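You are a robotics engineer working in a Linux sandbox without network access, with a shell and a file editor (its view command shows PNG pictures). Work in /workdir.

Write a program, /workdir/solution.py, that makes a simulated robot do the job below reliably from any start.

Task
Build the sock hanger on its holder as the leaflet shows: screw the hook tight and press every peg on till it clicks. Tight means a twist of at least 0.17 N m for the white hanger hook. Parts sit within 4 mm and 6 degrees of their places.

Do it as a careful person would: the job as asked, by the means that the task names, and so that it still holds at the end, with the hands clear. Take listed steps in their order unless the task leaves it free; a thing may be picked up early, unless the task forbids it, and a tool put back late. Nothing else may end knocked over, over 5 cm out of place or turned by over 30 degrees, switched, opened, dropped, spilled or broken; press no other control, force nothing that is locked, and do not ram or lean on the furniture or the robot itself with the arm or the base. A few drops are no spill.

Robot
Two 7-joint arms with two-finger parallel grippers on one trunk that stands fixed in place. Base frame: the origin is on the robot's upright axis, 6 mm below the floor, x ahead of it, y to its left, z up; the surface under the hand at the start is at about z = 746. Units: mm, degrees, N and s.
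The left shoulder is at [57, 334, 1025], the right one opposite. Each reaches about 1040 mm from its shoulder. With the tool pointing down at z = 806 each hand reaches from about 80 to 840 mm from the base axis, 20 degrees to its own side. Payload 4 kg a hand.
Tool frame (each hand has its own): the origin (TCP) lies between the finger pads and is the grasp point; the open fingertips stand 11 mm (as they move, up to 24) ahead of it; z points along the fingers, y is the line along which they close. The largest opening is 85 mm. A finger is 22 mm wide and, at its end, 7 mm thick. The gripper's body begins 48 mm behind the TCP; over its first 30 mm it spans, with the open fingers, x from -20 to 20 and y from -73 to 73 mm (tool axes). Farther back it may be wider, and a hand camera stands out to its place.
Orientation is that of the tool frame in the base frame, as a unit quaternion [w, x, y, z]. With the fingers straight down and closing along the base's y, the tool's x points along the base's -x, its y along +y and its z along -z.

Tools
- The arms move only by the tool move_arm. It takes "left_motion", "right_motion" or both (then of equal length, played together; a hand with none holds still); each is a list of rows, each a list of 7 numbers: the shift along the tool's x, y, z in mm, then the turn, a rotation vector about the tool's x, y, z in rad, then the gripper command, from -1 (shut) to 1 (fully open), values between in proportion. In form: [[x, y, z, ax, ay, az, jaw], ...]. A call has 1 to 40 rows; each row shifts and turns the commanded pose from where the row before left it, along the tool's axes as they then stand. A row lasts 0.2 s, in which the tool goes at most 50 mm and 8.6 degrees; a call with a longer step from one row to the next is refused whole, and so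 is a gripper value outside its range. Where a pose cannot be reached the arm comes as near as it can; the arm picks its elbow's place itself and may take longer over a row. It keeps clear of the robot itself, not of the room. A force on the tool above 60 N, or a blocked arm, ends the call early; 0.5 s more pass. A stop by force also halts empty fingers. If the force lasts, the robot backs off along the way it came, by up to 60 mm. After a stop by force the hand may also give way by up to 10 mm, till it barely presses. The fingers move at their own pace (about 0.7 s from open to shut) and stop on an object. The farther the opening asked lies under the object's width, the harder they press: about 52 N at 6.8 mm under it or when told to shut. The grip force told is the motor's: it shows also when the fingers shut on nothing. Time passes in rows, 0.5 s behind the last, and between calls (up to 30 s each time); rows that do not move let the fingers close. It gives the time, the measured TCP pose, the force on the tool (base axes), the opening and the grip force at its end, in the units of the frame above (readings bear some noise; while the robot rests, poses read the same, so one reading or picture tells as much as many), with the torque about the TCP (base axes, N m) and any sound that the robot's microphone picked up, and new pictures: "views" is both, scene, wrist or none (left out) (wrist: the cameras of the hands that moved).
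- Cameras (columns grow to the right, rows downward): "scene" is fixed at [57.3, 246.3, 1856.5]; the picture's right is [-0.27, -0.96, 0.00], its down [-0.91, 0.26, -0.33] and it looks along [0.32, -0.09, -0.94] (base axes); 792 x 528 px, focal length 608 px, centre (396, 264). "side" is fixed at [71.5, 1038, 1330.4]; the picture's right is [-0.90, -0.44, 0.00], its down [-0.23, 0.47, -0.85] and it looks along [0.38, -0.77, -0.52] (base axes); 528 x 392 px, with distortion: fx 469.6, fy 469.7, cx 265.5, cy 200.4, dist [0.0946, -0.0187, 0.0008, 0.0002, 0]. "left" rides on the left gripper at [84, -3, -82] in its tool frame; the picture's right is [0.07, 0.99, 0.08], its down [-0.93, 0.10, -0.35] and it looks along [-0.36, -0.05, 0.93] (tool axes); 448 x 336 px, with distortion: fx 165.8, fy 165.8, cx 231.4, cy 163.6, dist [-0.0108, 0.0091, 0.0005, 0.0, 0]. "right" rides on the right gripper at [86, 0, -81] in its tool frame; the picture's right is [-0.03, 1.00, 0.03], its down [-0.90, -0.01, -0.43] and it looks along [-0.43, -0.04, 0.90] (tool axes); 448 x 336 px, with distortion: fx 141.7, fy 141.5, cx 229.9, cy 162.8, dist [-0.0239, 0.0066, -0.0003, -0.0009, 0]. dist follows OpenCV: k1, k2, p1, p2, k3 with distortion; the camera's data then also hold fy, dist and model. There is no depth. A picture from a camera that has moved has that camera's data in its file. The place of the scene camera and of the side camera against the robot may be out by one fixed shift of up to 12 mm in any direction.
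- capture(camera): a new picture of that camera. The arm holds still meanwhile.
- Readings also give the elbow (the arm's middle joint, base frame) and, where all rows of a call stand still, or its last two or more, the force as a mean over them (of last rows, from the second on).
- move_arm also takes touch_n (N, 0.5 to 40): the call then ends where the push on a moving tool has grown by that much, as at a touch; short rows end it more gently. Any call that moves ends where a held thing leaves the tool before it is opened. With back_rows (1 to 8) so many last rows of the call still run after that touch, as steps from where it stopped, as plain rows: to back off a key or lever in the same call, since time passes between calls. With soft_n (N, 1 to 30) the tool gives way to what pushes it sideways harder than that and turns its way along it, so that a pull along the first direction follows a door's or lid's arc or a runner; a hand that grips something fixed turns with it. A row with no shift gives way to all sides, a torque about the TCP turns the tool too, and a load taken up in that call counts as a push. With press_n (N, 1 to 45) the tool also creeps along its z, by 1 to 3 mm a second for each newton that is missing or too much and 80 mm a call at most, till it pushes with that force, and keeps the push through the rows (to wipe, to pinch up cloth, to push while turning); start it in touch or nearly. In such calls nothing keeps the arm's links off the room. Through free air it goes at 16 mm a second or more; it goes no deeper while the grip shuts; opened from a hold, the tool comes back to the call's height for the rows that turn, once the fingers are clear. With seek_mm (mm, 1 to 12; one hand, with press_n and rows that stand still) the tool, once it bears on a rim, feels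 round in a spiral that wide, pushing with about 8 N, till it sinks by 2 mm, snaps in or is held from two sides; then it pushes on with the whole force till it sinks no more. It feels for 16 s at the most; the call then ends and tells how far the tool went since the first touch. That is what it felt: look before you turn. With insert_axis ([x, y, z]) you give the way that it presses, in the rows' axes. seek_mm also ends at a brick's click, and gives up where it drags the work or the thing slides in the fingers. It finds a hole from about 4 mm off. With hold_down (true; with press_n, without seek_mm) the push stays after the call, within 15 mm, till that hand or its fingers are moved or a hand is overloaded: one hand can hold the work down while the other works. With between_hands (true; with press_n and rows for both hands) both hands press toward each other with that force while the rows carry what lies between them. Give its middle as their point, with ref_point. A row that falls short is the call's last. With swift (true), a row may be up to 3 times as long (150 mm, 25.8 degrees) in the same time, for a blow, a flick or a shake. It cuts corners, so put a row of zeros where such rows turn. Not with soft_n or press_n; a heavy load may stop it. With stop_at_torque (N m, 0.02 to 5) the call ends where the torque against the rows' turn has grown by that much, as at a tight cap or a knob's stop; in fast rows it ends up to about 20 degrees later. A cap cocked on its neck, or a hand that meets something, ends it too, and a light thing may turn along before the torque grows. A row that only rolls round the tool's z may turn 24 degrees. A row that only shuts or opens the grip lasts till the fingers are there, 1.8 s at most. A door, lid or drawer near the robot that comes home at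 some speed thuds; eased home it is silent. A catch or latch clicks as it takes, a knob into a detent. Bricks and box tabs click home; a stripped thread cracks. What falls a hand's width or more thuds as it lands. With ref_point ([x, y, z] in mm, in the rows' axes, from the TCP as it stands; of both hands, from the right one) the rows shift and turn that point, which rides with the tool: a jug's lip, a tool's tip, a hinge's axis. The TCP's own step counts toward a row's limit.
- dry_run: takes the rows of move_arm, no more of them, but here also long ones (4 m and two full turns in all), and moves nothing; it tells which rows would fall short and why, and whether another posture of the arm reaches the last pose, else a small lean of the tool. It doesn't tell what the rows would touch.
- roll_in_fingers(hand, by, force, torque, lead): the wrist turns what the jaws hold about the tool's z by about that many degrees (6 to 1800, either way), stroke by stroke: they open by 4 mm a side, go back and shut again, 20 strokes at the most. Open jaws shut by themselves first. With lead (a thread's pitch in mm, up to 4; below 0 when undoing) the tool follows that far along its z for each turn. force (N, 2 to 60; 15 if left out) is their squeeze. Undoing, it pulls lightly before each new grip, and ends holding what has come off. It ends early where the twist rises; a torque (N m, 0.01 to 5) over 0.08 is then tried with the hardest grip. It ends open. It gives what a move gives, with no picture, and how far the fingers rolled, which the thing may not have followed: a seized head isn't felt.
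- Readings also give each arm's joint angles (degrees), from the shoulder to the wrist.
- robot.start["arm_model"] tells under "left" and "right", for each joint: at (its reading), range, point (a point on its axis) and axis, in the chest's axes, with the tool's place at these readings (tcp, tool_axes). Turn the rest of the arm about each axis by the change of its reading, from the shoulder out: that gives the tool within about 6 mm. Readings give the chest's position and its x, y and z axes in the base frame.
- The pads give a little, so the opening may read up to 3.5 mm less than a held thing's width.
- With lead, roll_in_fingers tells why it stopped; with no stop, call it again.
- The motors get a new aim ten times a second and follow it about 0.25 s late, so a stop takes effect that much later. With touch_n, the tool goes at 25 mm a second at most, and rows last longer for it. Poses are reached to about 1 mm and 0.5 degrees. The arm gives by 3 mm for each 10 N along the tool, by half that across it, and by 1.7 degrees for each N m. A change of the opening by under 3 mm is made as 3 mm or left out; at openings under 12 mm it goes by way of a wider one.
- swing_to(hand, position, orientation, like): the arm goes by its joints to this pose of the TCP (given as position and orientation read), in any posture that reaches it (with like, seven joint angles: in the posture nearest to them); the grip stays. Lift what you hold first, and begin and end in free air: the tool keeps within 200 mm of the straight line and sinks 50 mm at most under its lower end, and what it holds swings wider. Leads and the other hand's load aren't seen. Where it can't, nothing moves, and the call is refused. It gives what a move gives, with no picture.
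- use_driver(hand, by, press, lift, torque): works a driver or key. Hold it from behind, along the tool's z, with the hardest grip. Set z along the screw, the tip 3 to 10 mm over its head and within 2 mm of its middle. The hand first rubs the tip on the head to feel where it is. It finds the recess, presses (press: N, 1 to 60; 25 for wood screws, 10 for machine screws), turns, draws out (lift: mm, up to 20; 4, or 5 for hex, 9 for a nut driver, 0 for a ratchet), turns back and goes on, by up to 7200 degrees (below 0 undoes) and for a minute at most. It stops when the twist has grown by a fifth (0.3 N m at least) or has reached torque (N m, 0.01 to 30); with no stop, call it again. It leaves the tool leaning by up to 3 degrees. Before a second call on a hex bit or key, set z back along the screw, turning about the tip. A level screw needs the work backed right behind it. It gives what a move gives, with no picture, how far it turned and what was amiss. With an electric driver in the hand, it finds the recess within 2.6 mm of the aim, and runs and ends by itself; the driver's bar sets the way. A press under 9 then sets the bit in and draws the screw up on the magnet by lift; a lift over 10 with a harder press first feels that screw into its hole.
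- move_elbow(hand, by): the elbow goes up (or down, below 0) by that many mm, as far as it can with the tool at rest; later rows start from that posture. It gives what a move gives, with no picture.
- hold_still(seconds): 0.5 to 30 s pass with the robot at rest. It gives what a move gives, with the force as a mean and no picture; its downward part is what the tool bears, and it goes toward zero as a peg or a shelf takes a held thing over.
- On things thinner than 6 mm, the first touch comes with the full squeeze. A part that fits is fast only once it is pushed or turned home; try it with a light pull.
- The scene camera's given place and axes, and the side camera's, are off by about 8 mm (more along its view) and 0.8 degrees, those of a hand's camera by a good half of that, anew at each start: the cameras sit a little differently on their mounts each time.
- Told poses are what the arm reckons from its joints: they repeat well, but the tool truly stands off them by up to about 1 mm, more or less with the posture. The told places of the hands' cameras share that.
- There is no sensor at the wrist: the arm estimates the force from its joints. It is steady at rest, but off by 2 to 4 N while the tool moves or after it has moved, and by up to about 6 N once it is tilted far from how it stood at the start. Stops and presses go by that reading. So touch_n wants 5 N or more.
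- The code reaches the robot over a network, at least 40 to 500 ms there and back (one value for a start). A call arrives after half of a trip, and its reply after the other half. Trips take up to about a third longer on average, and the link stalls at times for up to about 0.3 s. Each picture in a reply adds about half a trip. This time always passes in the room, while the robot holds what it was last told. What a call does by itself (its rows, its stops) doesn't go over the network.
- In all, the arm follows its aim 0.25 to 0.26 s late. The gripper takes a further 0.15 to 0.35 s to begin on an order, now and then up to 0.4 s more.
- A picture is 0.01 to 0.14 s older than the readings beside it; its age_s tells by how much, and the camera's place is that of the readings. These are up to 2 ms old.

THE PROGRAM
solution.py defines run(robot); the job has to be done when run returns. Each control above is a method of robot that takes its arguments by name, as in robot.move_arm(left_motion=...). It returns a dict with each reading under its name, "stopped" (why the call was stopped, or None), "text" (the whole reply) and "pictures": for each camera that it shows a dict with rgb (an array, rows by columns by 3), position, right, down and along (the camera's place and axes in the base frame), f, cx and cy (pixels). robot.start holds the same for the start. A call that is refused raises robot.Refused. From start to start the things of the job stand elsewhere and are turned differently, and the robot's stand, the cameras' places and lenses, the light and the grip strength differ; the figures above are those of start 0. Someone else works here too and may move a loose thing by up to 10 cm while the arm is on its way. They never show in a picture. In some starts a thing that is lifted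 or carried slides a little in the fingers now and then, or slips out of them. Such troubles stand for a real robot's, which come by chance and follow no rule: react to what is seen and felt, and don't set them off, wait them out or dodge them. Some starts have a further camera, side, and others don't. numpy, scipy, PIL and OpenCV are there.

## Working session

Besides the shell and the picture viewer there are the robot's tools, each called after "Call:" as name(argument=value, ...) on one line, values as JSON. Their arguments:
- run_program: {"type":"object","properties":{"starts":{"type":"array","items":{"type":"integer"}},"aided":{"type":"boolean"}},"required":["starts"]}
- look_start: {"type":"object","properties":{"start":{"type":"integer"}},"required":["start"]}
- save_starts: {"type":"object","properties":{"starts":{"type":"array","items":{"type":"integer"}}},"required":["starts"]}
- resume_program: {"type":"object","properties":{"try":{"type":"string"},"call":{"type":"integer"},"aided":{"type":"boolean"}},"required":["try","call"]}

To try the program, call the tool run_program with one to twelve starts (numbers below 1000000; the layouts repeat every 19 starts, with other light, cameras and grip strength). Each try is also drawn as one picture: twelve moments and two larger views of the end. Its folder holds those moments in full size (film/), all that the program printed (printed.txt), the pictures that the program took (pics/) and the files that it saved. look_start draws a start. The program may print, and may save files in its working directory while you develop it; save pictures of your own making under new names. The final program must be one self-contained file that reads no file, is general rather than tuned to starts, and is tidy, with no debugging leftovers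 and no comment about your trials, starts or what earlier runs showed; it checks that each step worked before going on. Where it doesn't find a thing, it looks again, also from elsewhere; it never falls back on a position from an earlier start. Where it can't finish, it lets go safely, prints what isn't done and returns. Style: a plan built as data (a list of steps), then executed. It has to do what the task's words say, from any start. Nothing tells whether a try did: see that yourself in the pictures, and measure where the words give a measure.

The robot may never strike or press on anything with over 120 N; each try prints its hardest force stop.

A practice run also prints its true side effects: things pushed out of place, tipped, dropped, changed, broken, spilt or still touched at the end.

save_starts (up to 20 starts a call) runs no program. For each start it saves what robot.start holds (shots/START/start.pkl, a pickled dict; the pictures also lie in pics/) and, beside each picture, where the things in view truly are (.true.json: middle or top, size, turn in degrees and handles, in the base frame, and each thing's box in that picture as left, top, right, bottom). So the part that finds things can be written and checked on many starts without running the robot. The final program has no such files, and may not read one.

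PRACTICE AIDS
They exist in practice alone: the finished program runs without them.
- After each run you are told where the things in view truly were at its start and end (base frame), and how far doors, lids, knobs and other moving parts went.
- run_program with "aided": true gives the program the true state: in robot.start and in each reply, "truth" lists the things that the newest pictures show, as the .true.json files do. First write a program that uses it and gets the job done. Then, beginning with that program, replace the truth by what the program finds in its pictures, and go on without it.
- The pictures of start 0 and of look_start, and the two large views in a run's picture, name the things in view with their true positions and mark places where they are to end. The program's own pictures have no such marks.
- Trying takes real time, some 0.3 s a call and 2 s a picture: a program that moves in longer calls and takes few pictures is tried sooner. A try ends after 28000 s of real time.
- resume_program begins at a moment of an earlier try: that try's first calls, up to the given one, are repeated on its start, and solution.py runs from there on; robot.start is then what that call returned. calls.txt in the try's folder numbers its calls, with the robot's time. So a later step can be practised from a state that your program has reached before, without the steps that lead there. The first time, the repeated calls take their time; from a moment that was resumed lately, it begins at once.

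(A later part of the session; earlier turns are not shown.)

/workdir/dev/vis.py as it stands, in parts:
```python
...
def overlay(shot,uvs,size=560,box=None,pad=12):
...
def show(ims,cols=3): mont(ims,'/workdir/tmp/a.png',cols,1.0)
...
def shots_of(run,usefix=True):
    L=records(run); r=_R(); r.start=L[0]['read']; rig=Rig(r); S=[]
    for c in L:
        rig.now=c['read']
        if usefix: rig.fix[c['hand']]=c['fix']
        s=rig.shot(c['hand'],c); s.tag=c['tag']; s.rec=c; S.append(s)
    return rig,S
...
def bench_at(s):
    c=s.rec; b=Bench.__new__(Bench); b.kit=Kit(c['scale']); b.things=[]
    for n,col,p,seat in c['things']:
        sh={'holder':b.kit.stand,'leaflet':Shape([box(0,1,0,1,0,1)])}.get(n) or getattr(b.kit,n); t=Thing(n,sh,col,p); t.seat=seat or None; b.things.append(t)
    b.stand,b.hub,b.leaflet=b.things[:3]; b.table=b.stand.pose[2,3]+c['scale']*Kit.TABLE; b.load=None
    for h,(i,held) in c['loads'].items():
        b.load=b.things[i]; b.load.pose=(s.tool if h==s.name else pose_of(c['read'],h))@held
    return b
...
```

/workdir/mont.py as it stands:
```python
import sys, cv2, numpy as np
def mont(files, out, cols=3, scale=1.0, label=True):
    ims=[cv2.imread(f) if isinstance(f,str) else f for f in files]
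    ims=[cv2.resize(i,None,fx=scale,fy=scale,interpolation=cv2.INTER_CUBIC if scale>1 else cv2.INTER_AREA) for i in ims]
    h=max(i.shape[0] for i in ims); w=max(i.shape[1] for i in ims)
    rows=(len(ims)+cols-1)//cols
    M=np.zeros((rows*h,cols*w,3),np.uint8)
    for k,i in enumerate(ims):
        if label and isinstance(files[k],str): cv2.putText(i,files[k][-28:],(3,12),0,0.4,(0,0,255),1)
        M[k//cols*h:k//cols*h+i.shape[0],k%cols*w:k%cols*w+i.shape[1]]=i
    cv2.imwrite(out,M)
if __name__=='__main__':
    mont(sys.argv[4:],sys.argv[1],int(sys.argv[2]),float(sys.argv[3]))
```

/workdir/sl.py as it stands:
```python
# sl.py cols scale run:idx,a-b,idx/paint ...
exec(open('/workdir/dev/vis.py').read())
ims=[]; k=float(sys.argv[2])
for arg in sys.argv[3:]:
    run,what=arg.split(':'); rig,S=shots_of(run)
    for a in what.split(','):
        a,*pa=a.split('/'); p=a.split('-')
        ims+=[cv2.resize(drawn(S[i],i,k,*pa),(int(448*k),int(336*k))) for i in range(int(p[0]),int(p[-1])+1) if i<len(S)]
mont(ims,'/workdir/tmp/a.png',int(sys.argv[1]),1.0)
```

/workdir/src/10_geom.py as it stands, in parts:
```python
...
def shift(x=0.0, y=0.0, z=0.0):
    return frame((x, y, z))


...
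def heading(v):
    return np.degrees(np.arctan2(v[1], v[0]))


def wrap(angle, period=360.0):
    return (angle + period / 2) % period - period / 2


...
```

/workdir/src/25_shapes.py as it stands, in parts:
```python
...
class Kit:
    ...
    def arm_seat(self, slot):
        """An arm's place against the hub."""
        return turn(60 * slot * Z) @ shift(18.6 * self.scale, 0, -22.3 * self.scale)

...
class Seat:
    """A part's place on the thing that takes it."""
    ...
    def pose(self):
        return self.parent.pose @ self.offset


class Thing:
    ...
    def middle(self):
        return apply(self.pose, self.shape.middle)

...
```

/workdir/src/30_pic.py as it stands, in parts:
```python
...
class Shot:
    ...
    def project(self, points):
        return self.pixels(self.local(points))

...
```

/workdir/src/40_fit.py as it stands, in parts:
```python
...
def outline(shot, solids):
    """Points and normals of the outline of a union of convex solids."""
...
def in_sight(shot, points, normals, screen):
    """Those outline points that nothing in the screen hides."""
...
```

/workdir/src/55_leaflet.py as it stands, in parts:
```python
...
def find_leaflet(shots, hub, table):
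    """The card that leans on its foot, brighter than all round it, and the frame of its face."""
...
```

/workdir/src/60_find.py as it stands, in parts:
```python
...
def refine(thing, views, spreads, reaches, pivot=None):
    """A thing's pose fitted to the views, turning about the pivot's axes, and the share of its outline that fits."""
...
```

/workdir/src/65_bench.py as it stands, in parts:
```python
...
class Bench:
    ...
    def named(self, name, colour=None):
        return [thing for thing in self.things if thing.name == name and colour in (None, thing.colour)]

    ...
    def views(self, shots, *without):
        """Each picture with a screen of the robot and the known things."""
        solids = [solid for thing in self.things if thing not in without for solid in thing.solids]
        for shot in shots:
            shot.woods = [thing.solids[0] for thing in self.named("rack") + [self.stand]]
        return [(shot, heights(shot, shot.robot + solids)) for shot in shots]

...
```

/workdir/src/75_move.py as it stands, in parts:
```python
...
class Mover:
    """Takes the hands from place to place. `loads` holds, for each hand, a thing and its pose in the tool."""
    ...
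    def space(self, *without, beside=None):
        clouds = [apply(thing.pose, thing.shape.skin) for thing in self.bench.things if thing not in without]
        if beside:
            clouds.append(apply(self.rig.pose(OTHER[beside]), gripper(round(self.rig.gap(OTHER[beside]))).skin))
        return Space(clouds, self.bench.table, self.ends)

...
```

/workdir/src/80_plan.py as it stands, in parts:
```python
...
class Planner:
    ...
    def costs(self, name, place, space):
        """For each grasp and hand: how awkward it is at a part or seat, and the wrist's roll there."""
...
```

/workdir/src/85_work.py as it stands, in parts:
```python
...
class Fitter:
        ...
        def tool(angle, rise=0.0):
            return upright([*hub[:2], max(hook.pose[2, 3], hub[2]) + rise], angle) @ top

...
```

View /workdir/tmp/a.png

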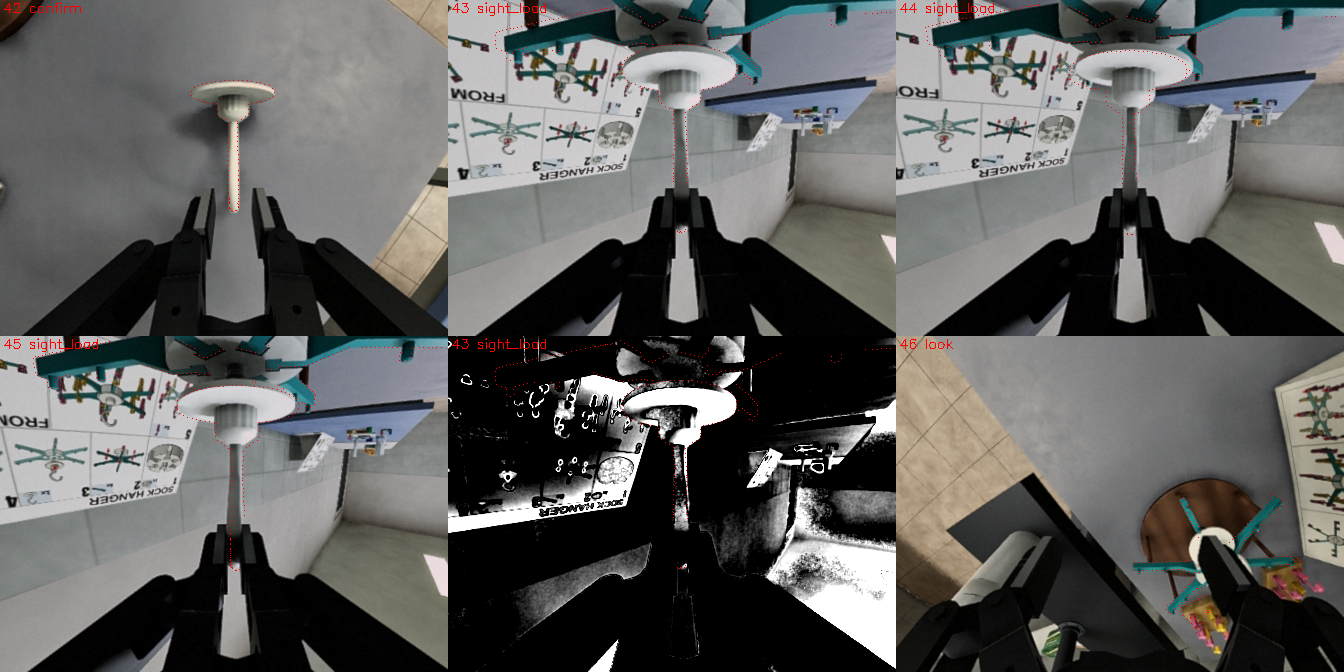

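```bash
cd /workdir && cat > tmp/m1.py <<'EOF'
exec(open('dev/vis.py').read())
for d in sorted(sum([glob.glob('runs/'+a) for a in sys.argv[1:]],[])):
    run=d.split('/')[1]; rig,S=shots_of(run); n=0
    for i,s in enumerate(S):
        if s.tag!='sight_load' or S[i-1].tag=='sight_load': continue
        b=bench_at(s); t=b.load; n+=1
        c=[x for x in s.rec['truth'] if t.name in x['name']]
        if not c: continue
        x=min(c,key=lambda x:np.linalg.norm(x['centre']-t.middle)); e=x['centre']-t.middle
        if 2<np.linalg.norm(e)<30 or (x.get('tilt',0)>2 and np.linalg.norm(e)<30): print(run,i,t.name,'world',e,'tool',s.tool[:3,:3].T@e,'tilt',x.get('tilt'),'yaw',round(wrap(x['yaw']-heading(t.pose[:3,0]),180),1))
    print(run,n)
print(x)
EOF
python tmp/m1.py '01[567]*'
```

```text
015_start0 55 arm world [-0.12  1.16 -2.65] tool [ 0.43 -1.08  2.65] tilt 1 yaw -0.2
015_start0 61 hook world [-1.77 -4.65  2.15] tool [-0.63  0.07 -5.38] tilt 1 yaw -0.4
015_start0 8
015_start5 34 arm world [ 1.66  1.3  -0.22] tool [ 1.97 -0.47  0.66] tilt 0 yaw -0.0
015_start5 7
016_start13 55 arm world [ 1.61 -1.59  0.11] tool [-2.12 -0.81 -0.1 ] tilt 0 yaw -0.2
016_start13 8
016_start14 34 arm world [-0.95  1.33 -1.99] tool [1.78 0.84 1.66] tilt 1 yaw -0.6
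016_start14 8
016_start2 37 arm world [-1.01 -1.71  0.63] tool [ 1.75 -1.09 -0.28] tilt 0 yaw -0.1
016_start2 8
016_start8 33 arm world [-0.65  0.58 -1.94] tool [0.87 0.14 1.94] tilt 2 yaw 0.3
016_start8 6
017_start20 25 arm world [-0.61 -0.42 -3.28] tool [ 0.33 -0.65  3.28] tilt 3 yaw 0.5
017_start20 37 arm world [ 0.97  2.01 -0.12] tool [ 1.85 -1.25  0.1 ] tilt 0 yaw -0.1
017_start20 43 hook world [3.16 0.03 0.43] tool [-2.76 -0.55  1.49] tilt 4 yaw -0.4
017_start20 60 peg world [ 0.43  2.63 -0.12] tool [2.64 0.33 0.11] tilt 0 yaw 2.2
017_start20 15
017_start22 12
017_start23 7
017_start25 6
017_start26 5
017_start28 15
017_start29 0
017_start30 19
{'name': 'yellow sock peg', 'centre': [666.0, 109.0, 917.0], 'size': [21.0, 24.0, 88.0], 'yaw': 22.0, 'tilt': 1, 'foot_top_z': [873.0, 961.0]}
```

```bash
cd /workdir && python - <<'EOF'
import glob,re
n=0
for f in sorted(glob.glob('runs/01[567]*/out.txt')):
    for l in open(f):
        if l.startswith('STEP'): st=l[5:].split(' cpu')[0].strip()[-14:]
        if l.startswith('  pic'): p=l.split()[1]
        if '> sight_load' in l and ' q' in l:
            v=eval(re.findall(r'\[.*?\]',l)[-1]); n+=1
            if max(map(abs,v))>1.25 or float(l.split('q')[-1])<0.55: print(f[5:-8],p,st,l.strip()[13:].replace(',',''))
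print(n)
EOF
grep -B3 -m1 Could runs/017_start26/out.txt | cut -c1-120; grep -E "choose" runs/017_start26/out.txt; grep -E "choose|Could|take_stock" runs/017_start22/out.txt | tail -22 | cut -c1-110;  grep -B3 "inner peg 6 yet" runs/017_start22/out.txt | head -4 | cut -c1-120
```

```text
015_start0 55 fit arm 5 true[0.5 0.2 -3.2] -0 t1 [-0.2 -0.9 0.0 -0.0 2.4 -0.2] q0.99
015_start0 61 ook on the hub true[-3.0 -0.4 4.5] 180 t1 [-2.4 -0.3 -0.0 -0.0 -1.5 -0.0] q0.86
016_start13 64 fit arm 6 true[-3.6 0.2 1.0] 0 t1 [-3.9 -0.7 -0.0 -0.0 1.4 0.4] q0.87
016_start14 28 fit arm 2 true[-0.5 0.4 0.0] -1 t1 [-0.1 -0.0 0.0 -0.0 2.2 0.1] q0.85
016_start14 31 fit arm 3 true[-1.7 0.4 0.2] 0 t0 [-1.4 0.4 -0.0 0.0 0.3 -0.2] q0.91
016_start2 37 fit arm 5 true[-3.4 -0.6 1.3] 0 t0 [-1.8 -0.4 -0.0 -0.0 1.0 0.2] q0.87
016_start8 33 fit arm 1 true[-0.2 0.4 -1.0] 0 t2 [0.6 -0.2 0.0 -0.0 2.2 0.1] q0.97
016_start8 42 fit arm 4 true[2.0 -0.0 -1.2] -0 t0 [1.6 0.1 0.0 -0.0 -0.6 -0.0] q0.81
017_start20 25 fit arm 1 0 true[0.6 -0.3 -2.0] 0 t3 [0.8 -0.4 0.0 -0.0 2.9 -0.2] q0.98
017_start20 40 fit arm 6 0 true[0.6 -0.5 -1.3] 0 t2 [0.9 0.3 0.0 0.0 1.3 -0.1] q0.88
017_start20 43 k on the hub 0 true[0.0 -0.7 -1.0] 180 t4 [-1.4 0.1 0.0 0.0 -2.9 0.0] q0.62
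017_start20 52  inner peg 2 0 true[-0.1 -0.1 -0.8] 1 t0 [-0.0 -0.4 0.0 -0.0 1.5 -0.0] q0.68
017_start20 56  inner peg 3 0 true[-1.3 0.7 -0.1] 1 t1 [-0.0 -0.0 -0.0 -0.0 0.8 -0.0] q0.38
017_start20 60  inner peg 4 0 true[1.4 -0.9 -0.2] 2 t0 [0.3 -0.6 0.0 -0.0 1.5 0.0] q0.77
017_start20 62  inner peg 4 0 true[1.2 -0.8 0.7] 1 t1 [-0.0 -0.2 0.0 -0.0 -0.2 0.0] q0.54
017_start20 70  inner peg 6 0 true[-1.0 -1.4 0.5] 1 t1 [-0.2 0.2 -0.0 0.0 0.0 -0.0] q0.52
017_start20 73  outer peg 1 0 true[1.4 -0.5 1.1] 2 t1 [-0.4 0.0 -0.0 -0.0 0.3 -0.0] q0.46
017_start20 74  outer peg 1 0 true[1.2 -0.7 0.7] 2 t1 [0.2 -0.0 0.0 0.0 -0.0 0.0] q0.33
017_start20 77  outer peg 2 0 true[-45.0 2.0 -100.4] 2 t0 [-0.5 0.0 -0.0 -0.0 0.5 -0.0] q0.36
017_start20 79  outer peg 2 0 true[-45.8 -0.0 -14.0] -2 t0 [-0.5 0.1 -0.0 -0.0 0.6 -0.0] q0.43
017_start20 80  outer peg 2 0 true[-45.7 -0.8 -14.9] -2 t0 [-0.2 -0.0 -0.0 -0.0 0.1 -0.0] q0.41
017_start22 60  inner peg 1 0 true[0.3 0.3 0.7] 0 t0 [-0.4 0.1 -0.0 -0.0 1.5 -0.0] q0.43
017_start22 61  inner peg 1 0 true[1.3 0.1 1.1] -0 t1 [0.1 0.0 0.0 -0.0 -0.5 0.0] q0.41
017_start22 65  inner peg 2 0 true[0.8 -0.4 0.8] 0 t1 [0.1 1.2 -0.0 -0.1 -0.2 0.0] q0.52
017_start22 73  inner peg 4 0 true[0.3 0.4 0.8] -1 t1 [-0.1 1.4 -0.0 -0.1 0.2 0.0] q0.76
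017_start23 43 k on the hub 0 true[1.1 -1.5 -3.4] 180 t0 [-3.7 0.5 0.0 -0.0 3.2 -0.2] q0.60
017_start23 44 k on the hub 0 true[-0.2 -1.4 -2.5] -177 t2 [-0.0 2.1 0.0 -0.2 2.4 0.9] q0.53
017_start26 28 fit arm 2 0 true[-2.8 -0.4 1.0] 0 t0 [-1.5 0.5 -0.0 -0.0 0.5 -0.2] q0.88
017_start28 31 fit arm 3 0 true[-2.6 -0.1 0.1] 0 t1 [-4.0 -0.0 -0.0 0.1 -0.6 0.2] q0.78
017_start28 62  inner peg 4 0 true[0.1 -0.5 0.5] 1 t1 [-0.1 0.1 -0.0 -0.0 -0.1 0.0] q0.50
017_start28 69  inner peg 6 0 true[0.1 -0.4 -0.5] 1 t1 [0.3 -0.2 0.0 -0.0 1.7 -0.1] q0.72
017_start28 77  outer peg 2 0 true[-40.8 0.1 -101.3] -3 t0 [0.1 -0.3 -0.0 0.1 1.3 -0.0] q0.80
017_start30 76  outer peg 2 0 true[-0.5 -0.5 -0.1] -1 t0 [-0.8 0.0 -0.0 0.1 1.3 0.1] q0.94
172
 > check [0.0, 0.0, 0.0, 0.0, 0.0, 0.0] true[0.4, 0.3, -0.5] -1 t0 [-0.0, 0.4, -0.1, 0.0, 0.2, -0.0] q0.97
STEP fit arm 6 0 cpu 57
 > choose ? AttributeError("'NoneType' object has no attribute 'hand'")
Could not fit arm 6 yet: no hand can take a loose arm to a free seat
 > choose right (33, 1) at [255.6, 66.8, 750.4] to [399.6, 20.9, 830.0] tilt 0 w 8
 > choose right (25, 1) at [544.5, 183.2, 750.3] to [415.5, 47.0, 830.0] tilt 12 w 8
 > choose right (24, 1) at [305.5, 330.1, 750.6] to [414.7, 11.7, 830.0] tilt 0 w 8
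 > choose left (24, 0) at [310.8, 390.3, 750.5] to [400.1, 38.5, 830.0] tilt 0 w 8
 > choose left (24, 0) at [481.8, 387.4, 750.5] to [430.6, 37.8, 830.0] tilt 0 w 8
 > choose ? AttributeError("'NoneType' object has no attribute 'hand'")
 > choose ? AttributeError("'NoneType' object has no attribute 'hand'")
 > choose ? AttributeError("'NoneType' object has no attribute 'hand'")
 > take_stock []
 > choose left (35, 0) at [310.1, 12.0, 748.6] to [402.4, 114.4, 827.1] tilt 24 w 7
 > choose left (24, 0) at [395.1, 346.6, 748.5] to [417.0, 140.8, 827.1] tilt 0 w 7
 > choose left (24, 0) at [515.8, 258.3, 748.7] to [417.3, 123.3, 827.1] tilt 0 w 7
 > choose left (39, 0) at [261.8, 400.5, 748.8] to [386.9, 140.2, 827.1] tilt 12 w 7
 > choose left (24, 0) at [554.3, 488.7, 748.7] to [387.2, 122.8, 827.1] tilt 0 w 7
 > choose left (24, 0) at [604.4, 331.3, 748.5] to [401.8, 149.2, 827.1] tilt 0 w 7
 > choose left (16, 0) at [573.4, -41.8, 769.3] to [402.1, 131.8, 855.9] tilt 72 w 8
Could not screw the hook tight yet: the hook does not come tight
 > choose left (0, 0) at [242.2, 577.8, 782.6] to [479.3, 84.9, 853.1] tilt 0 w 19
 > choose left (0, 0) at [279.3, 610.8, 782.7] to [481.4, 175.6, 853.1] tilt 0 w 19
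 > choose left (0, 0) at [312.1, 572.8, 783.2] to [403.8, 222.8, 853.1] tilt 0 w 19
 > choose left (0, 0) at [335.8, -203.3, 782.8] to [322.1, 88.4, 853.1] tilt 0 w 19
 > choose left (0, 0) at [317.4, 643.5, 782.8] to [324.2, 179.2, 853.1] tilt 0 w 19
 > choose left (0, 0) at [310.4, -160.6, 782.8] to [399.7, 41.3, 853.1] tilt 0 w 19
Could not press on inner peg 6 yet: the peg or a thing near it is not where it was seen
 > take_stock [('peg', 'yellow', 1)]
 > take_stock [('peg', 'yellow', 1)]
Could not press on inner peg 6 yet: not found: 1 peg
 > take_stock [('peg', 'yellow', 1)]
 > take_stock [('peg', 'yellow', 1)]
Could not press on inner peg 6 yet: not found: 1 peg
  1765 move l [ 312 -160  880] err [-0.2, -0.0, 0.9] 0.2 F[1.2, -0.9, 0.8] Tz 0.05 gap 34.8 
  pic 79 confirm
 > confirm true[1.3, -0.3, 1.2] -1 t0 [-1.6, -1.2, 0.0, 0.3, -0.0, 0.0] q0.86
Could not press on inner peg 6 yet: the peg or a thing near it is not where it was seen
```

```bash
cd /workdir && python sl.py 3 1.0 017_start22:79,79/yellow,79/pink 017_start29:10,10/teal,11 && OMP_NUM_THREADS=1 python - <<'EOF'
exec(open('dev/vis.py').read())
rig,S=shots_of('017_start29'); b=bench_at(S[-1])
for t in b.named('arm'): print(t.middle,round(heading(t.pose[:3,0])))
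EOF
```

```text
[545.02 242.08 755.86] -5
[492.4  158.46 756.03] -3
[413.62 313.13 756.  ] 0
[369.11 249.65 755.74] 3
[357.48 121.23 755.91] 68
```

View /workdir/tmp/a.png

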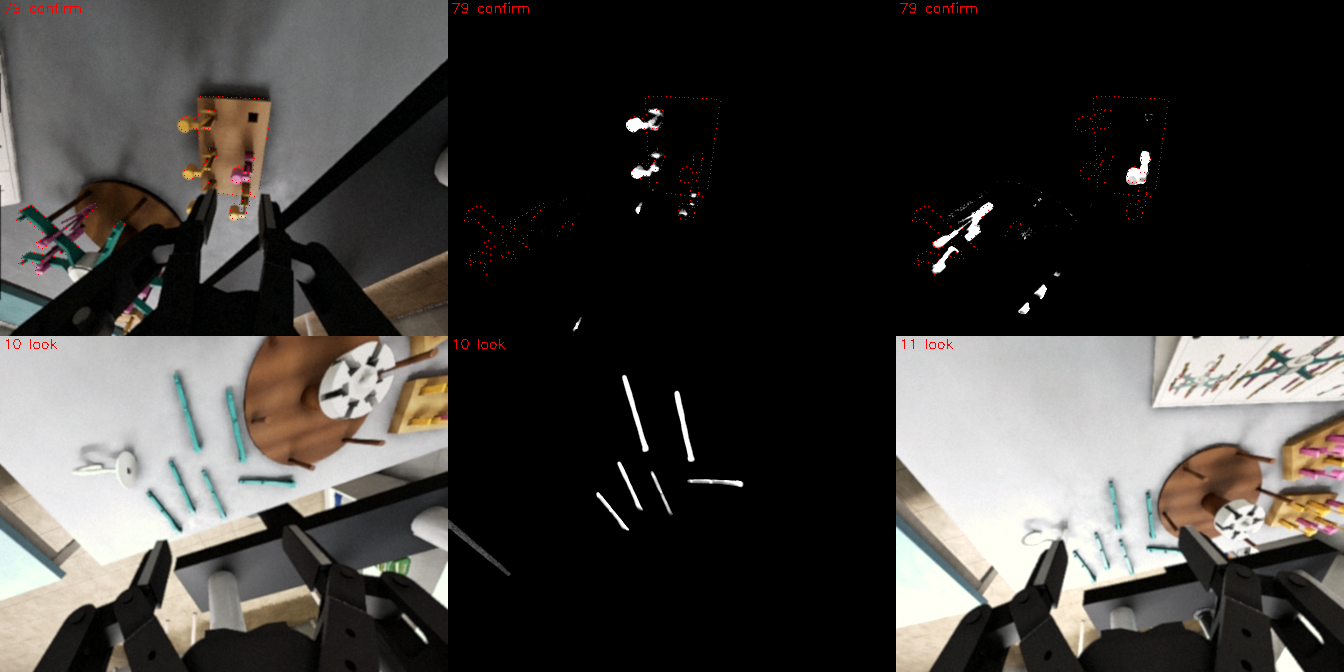

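```bash
cd /workdir && cat >> dev/vis.py <<'EOF'
def state(run,i=-1):
    rig,S=shots_of(run); s=S[i]; b=bench_at(s); rig.now=s.rec['read']; rig.aim={h:rig.pose(h) for h in HANDS}
    H=[x for x in S if x.tag=='look' and 'things' not in x.rec]
    for x in H: x.pose=x.told@rig.fix[x.name]
    b.leaflet,b.face=find_leaflet(H,b.stand.pose[:3,3],b.table); b.things[2]=b.leaflet
    return rig,S,b,Mover(rig,b)
EOF
OMP_NUM_THREADS=1 python - <<'EOF'
exec(open('dev/vis.py').read())
rig,S,b,m=state('017_start26'); P=Planner(m)
print([(t.name,t.middle.round().tolist()) for t in b.things if t.name in('hook','rack','leaflet')])
t=min(b.named('arm'),key=lambda t:t.middle[2]); print(t.middle,t.pose[:3,:3])
c=P.costs('arm',t,m.space(t))[0]; print(c.min(0))
for k in range(6): s=Seat(b.hub,b.kit.arm_seat(k)); print(round(heading(s.pose[:3,0])),(P.costs('arm',s,m.space())[0]+c).min(0))
EOF
```

```text
[('leaflet', [781.0, 127.0, 874.0]), ('rack', [334.0, -223.0, 750.0]), ('rack', [523.0, -199.0, 751.0]), ('hook', [357.0, 223.0, 771.0])]
[577.73 -57.51 749.97] [[ 0.46 -0.89  0.03]
 [-0.89 -0.45  0.03]
 [-0.01 -0.04 -1.  ]]
[ 39.01 100.  ]
29 [ 69.58 126.78]
89 [ 69.63 126.7 ]
149 [ 72.7 126.7]
-151 [ 69.58 126.7 ]
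-91 [ 69.63 126.7 ]
-31 [ 45.59 100.  ]
```

```bash
cd /workdir
for s in 20 22 28 30; do grep "> twist" runs/017_start$s/out.txt | python -c "
import sys
v=[list(map(float,l.split('[')[1].split(']')[0].split())) for l in sys.stdin]; print(round(sum(a for a,b in v)),':',' '.join(f'{a:.0f}/{b*100:.0f}' for a,b in v))"; done; grep "> lower" runs/017_start2[028]/out.txt | sed -n '7p;25p;37p' | cut -c1-100; grep -A22 "set the hook" runs/017_start22/out.txt | grep -E "^ >" | cut -c1-120
```

```text
1174 : 70/-3 181/-7 180/8 180/1 36/0 36/0 36/3 36/17 36/-7 36/4 36/-10 36/2 36/2 36/1 36/1 36/-1 36/8 36/-9 36/-5 26/25 0/27 0/32
1030 : 171/8 180/-1 180/4 36/-2 36/2 36/1 36/6 36/2 36/0 36/2 36/2 36/12 36/0 36/2 36/1 36/-2 32/15 0/21 -0/23 -0/23 0/24 -0/23 -0/18 -0/21 -0/19 -0/22 -0/19 -0/21 -0/21 0/26 0/26 0/26 -0/21 2/13 0/18 0/25 0/25 -0/21 -0/22 -0/21 -0/20 0/27 -0/23 -0/22 -0/20 0/24 -0/20 0/24 0/26 -0/24 -0/26 0/25 -0/21 1/15 0/20 0/23 -0/19 0/23 -0/20 -0/21 0/23 0/26 -0/21 -0/25 0/23 -0/20 0/24 -0/25 -0/23 -0/20 -0/21 0/24 -0/22 1/9 0/16 0/18 0/21 0/23 -0/21 -0/21 -0/21 0/24 -0/20 0/26 -0/22 -0/20 -0/22 -0/22 -0/21 -0/21 -0/20 -0/21 -0/20 3/13 0/18 -0/22 -0/20 -0/20 0/25 0/23 -0/23 -0/20 -0/21 -0/20 -0/20 -0/21 -0/21 -0/22 -0/23 0/25 -0/22 -0/22 -0/24 3/18 0/22 0/24 -0/22 -0/25 -0/23 -0/21 -0/23 0/30 -0/20 -0/23 -0/21 -0/21 0/23 -0/21 -0/19 0/24 -0/19 -0/20 -0/24 3/25 -0/29
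897 : 65/-1 180/-2 180/1 35/2 36/6 36/1 36/1 36/4 36/1 36/3 36/6 36/1 36/3 36/2 36/-5 36/20 6/26 -0/25 -0/28 -0/25 0/27
909 : 204/5 180/-14 180/7 36/-1 36/9 36/-7 36/3 35/9 36/4 36/-2 36/10 36/10 21/20 0/23 0/24 0/40 0/41
runs/017_start20/out.txt: > lower True [1.2, 0.1, 2.7, 0.0, -0.2, 0.4]
runs/017_start22/out.txt: > lower True [0.0, 0.0, 0.6, -0.1, -0.2, 0.1]
runs/017_start28/out.txt: > lower True [0.1, -0.1, -0.5, 0.2, -0.1, -0.1]
 > choose left (16, 0) at [573.4, -41.8, 769.3] to [402.1, 131.8, 855.9] tilt 72 w 8
 > confirm true[0.4, -0.5, -0.4] 178 t94 [0.3, -0.1, -0.0, 0.4, 0.0, 0.3] q0.93
 > sight_load true[0.6, 0.2, 0.2] 180 t0 [0.0, -0.6, 0.0, -0.1, -0.5, 0.1] q0.81
 > sight_seat [0.5, -0.4, 0.0, 0.0, 0.0, -0.5] [0.6, -0.2, -0.5] q0.92
 > lower True [0.0, 0.0, 0.6, -0.1, -0.2, 0.1]
```

```bash
cd /workdir && cat > tmp/m2.py <<'EOF'
exec(open('dev/vis.py').read())
ims=[]
for a in sys.argv[1:]:
    run,i=a.split(':'); rig,S=shots_of(run); s=S[int(i)]; b=bench_at(s); t=b.load; V=b.views([s],t)
    P0=in_sight(s,*outline(s,t.solids),V[0][1])[0]
    t.pose,q=refine(t,V,[1.5,1.5,.2,.3,2,.5],[8,5,3,2,1.5],s.tool@shift(z=17))
    P1=in_sight(s,*outline(s,t.solids),V[0][1])[0]
    ims.append(overlay(s,[s.project(P0),s.project(P1)],size=330,pad=22))
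show(ims,4)
EOF
python tmp/m2.py 017_start28:31 016_start13:64 016_start2:37 017_start20:74
```

```text
(no output)
```

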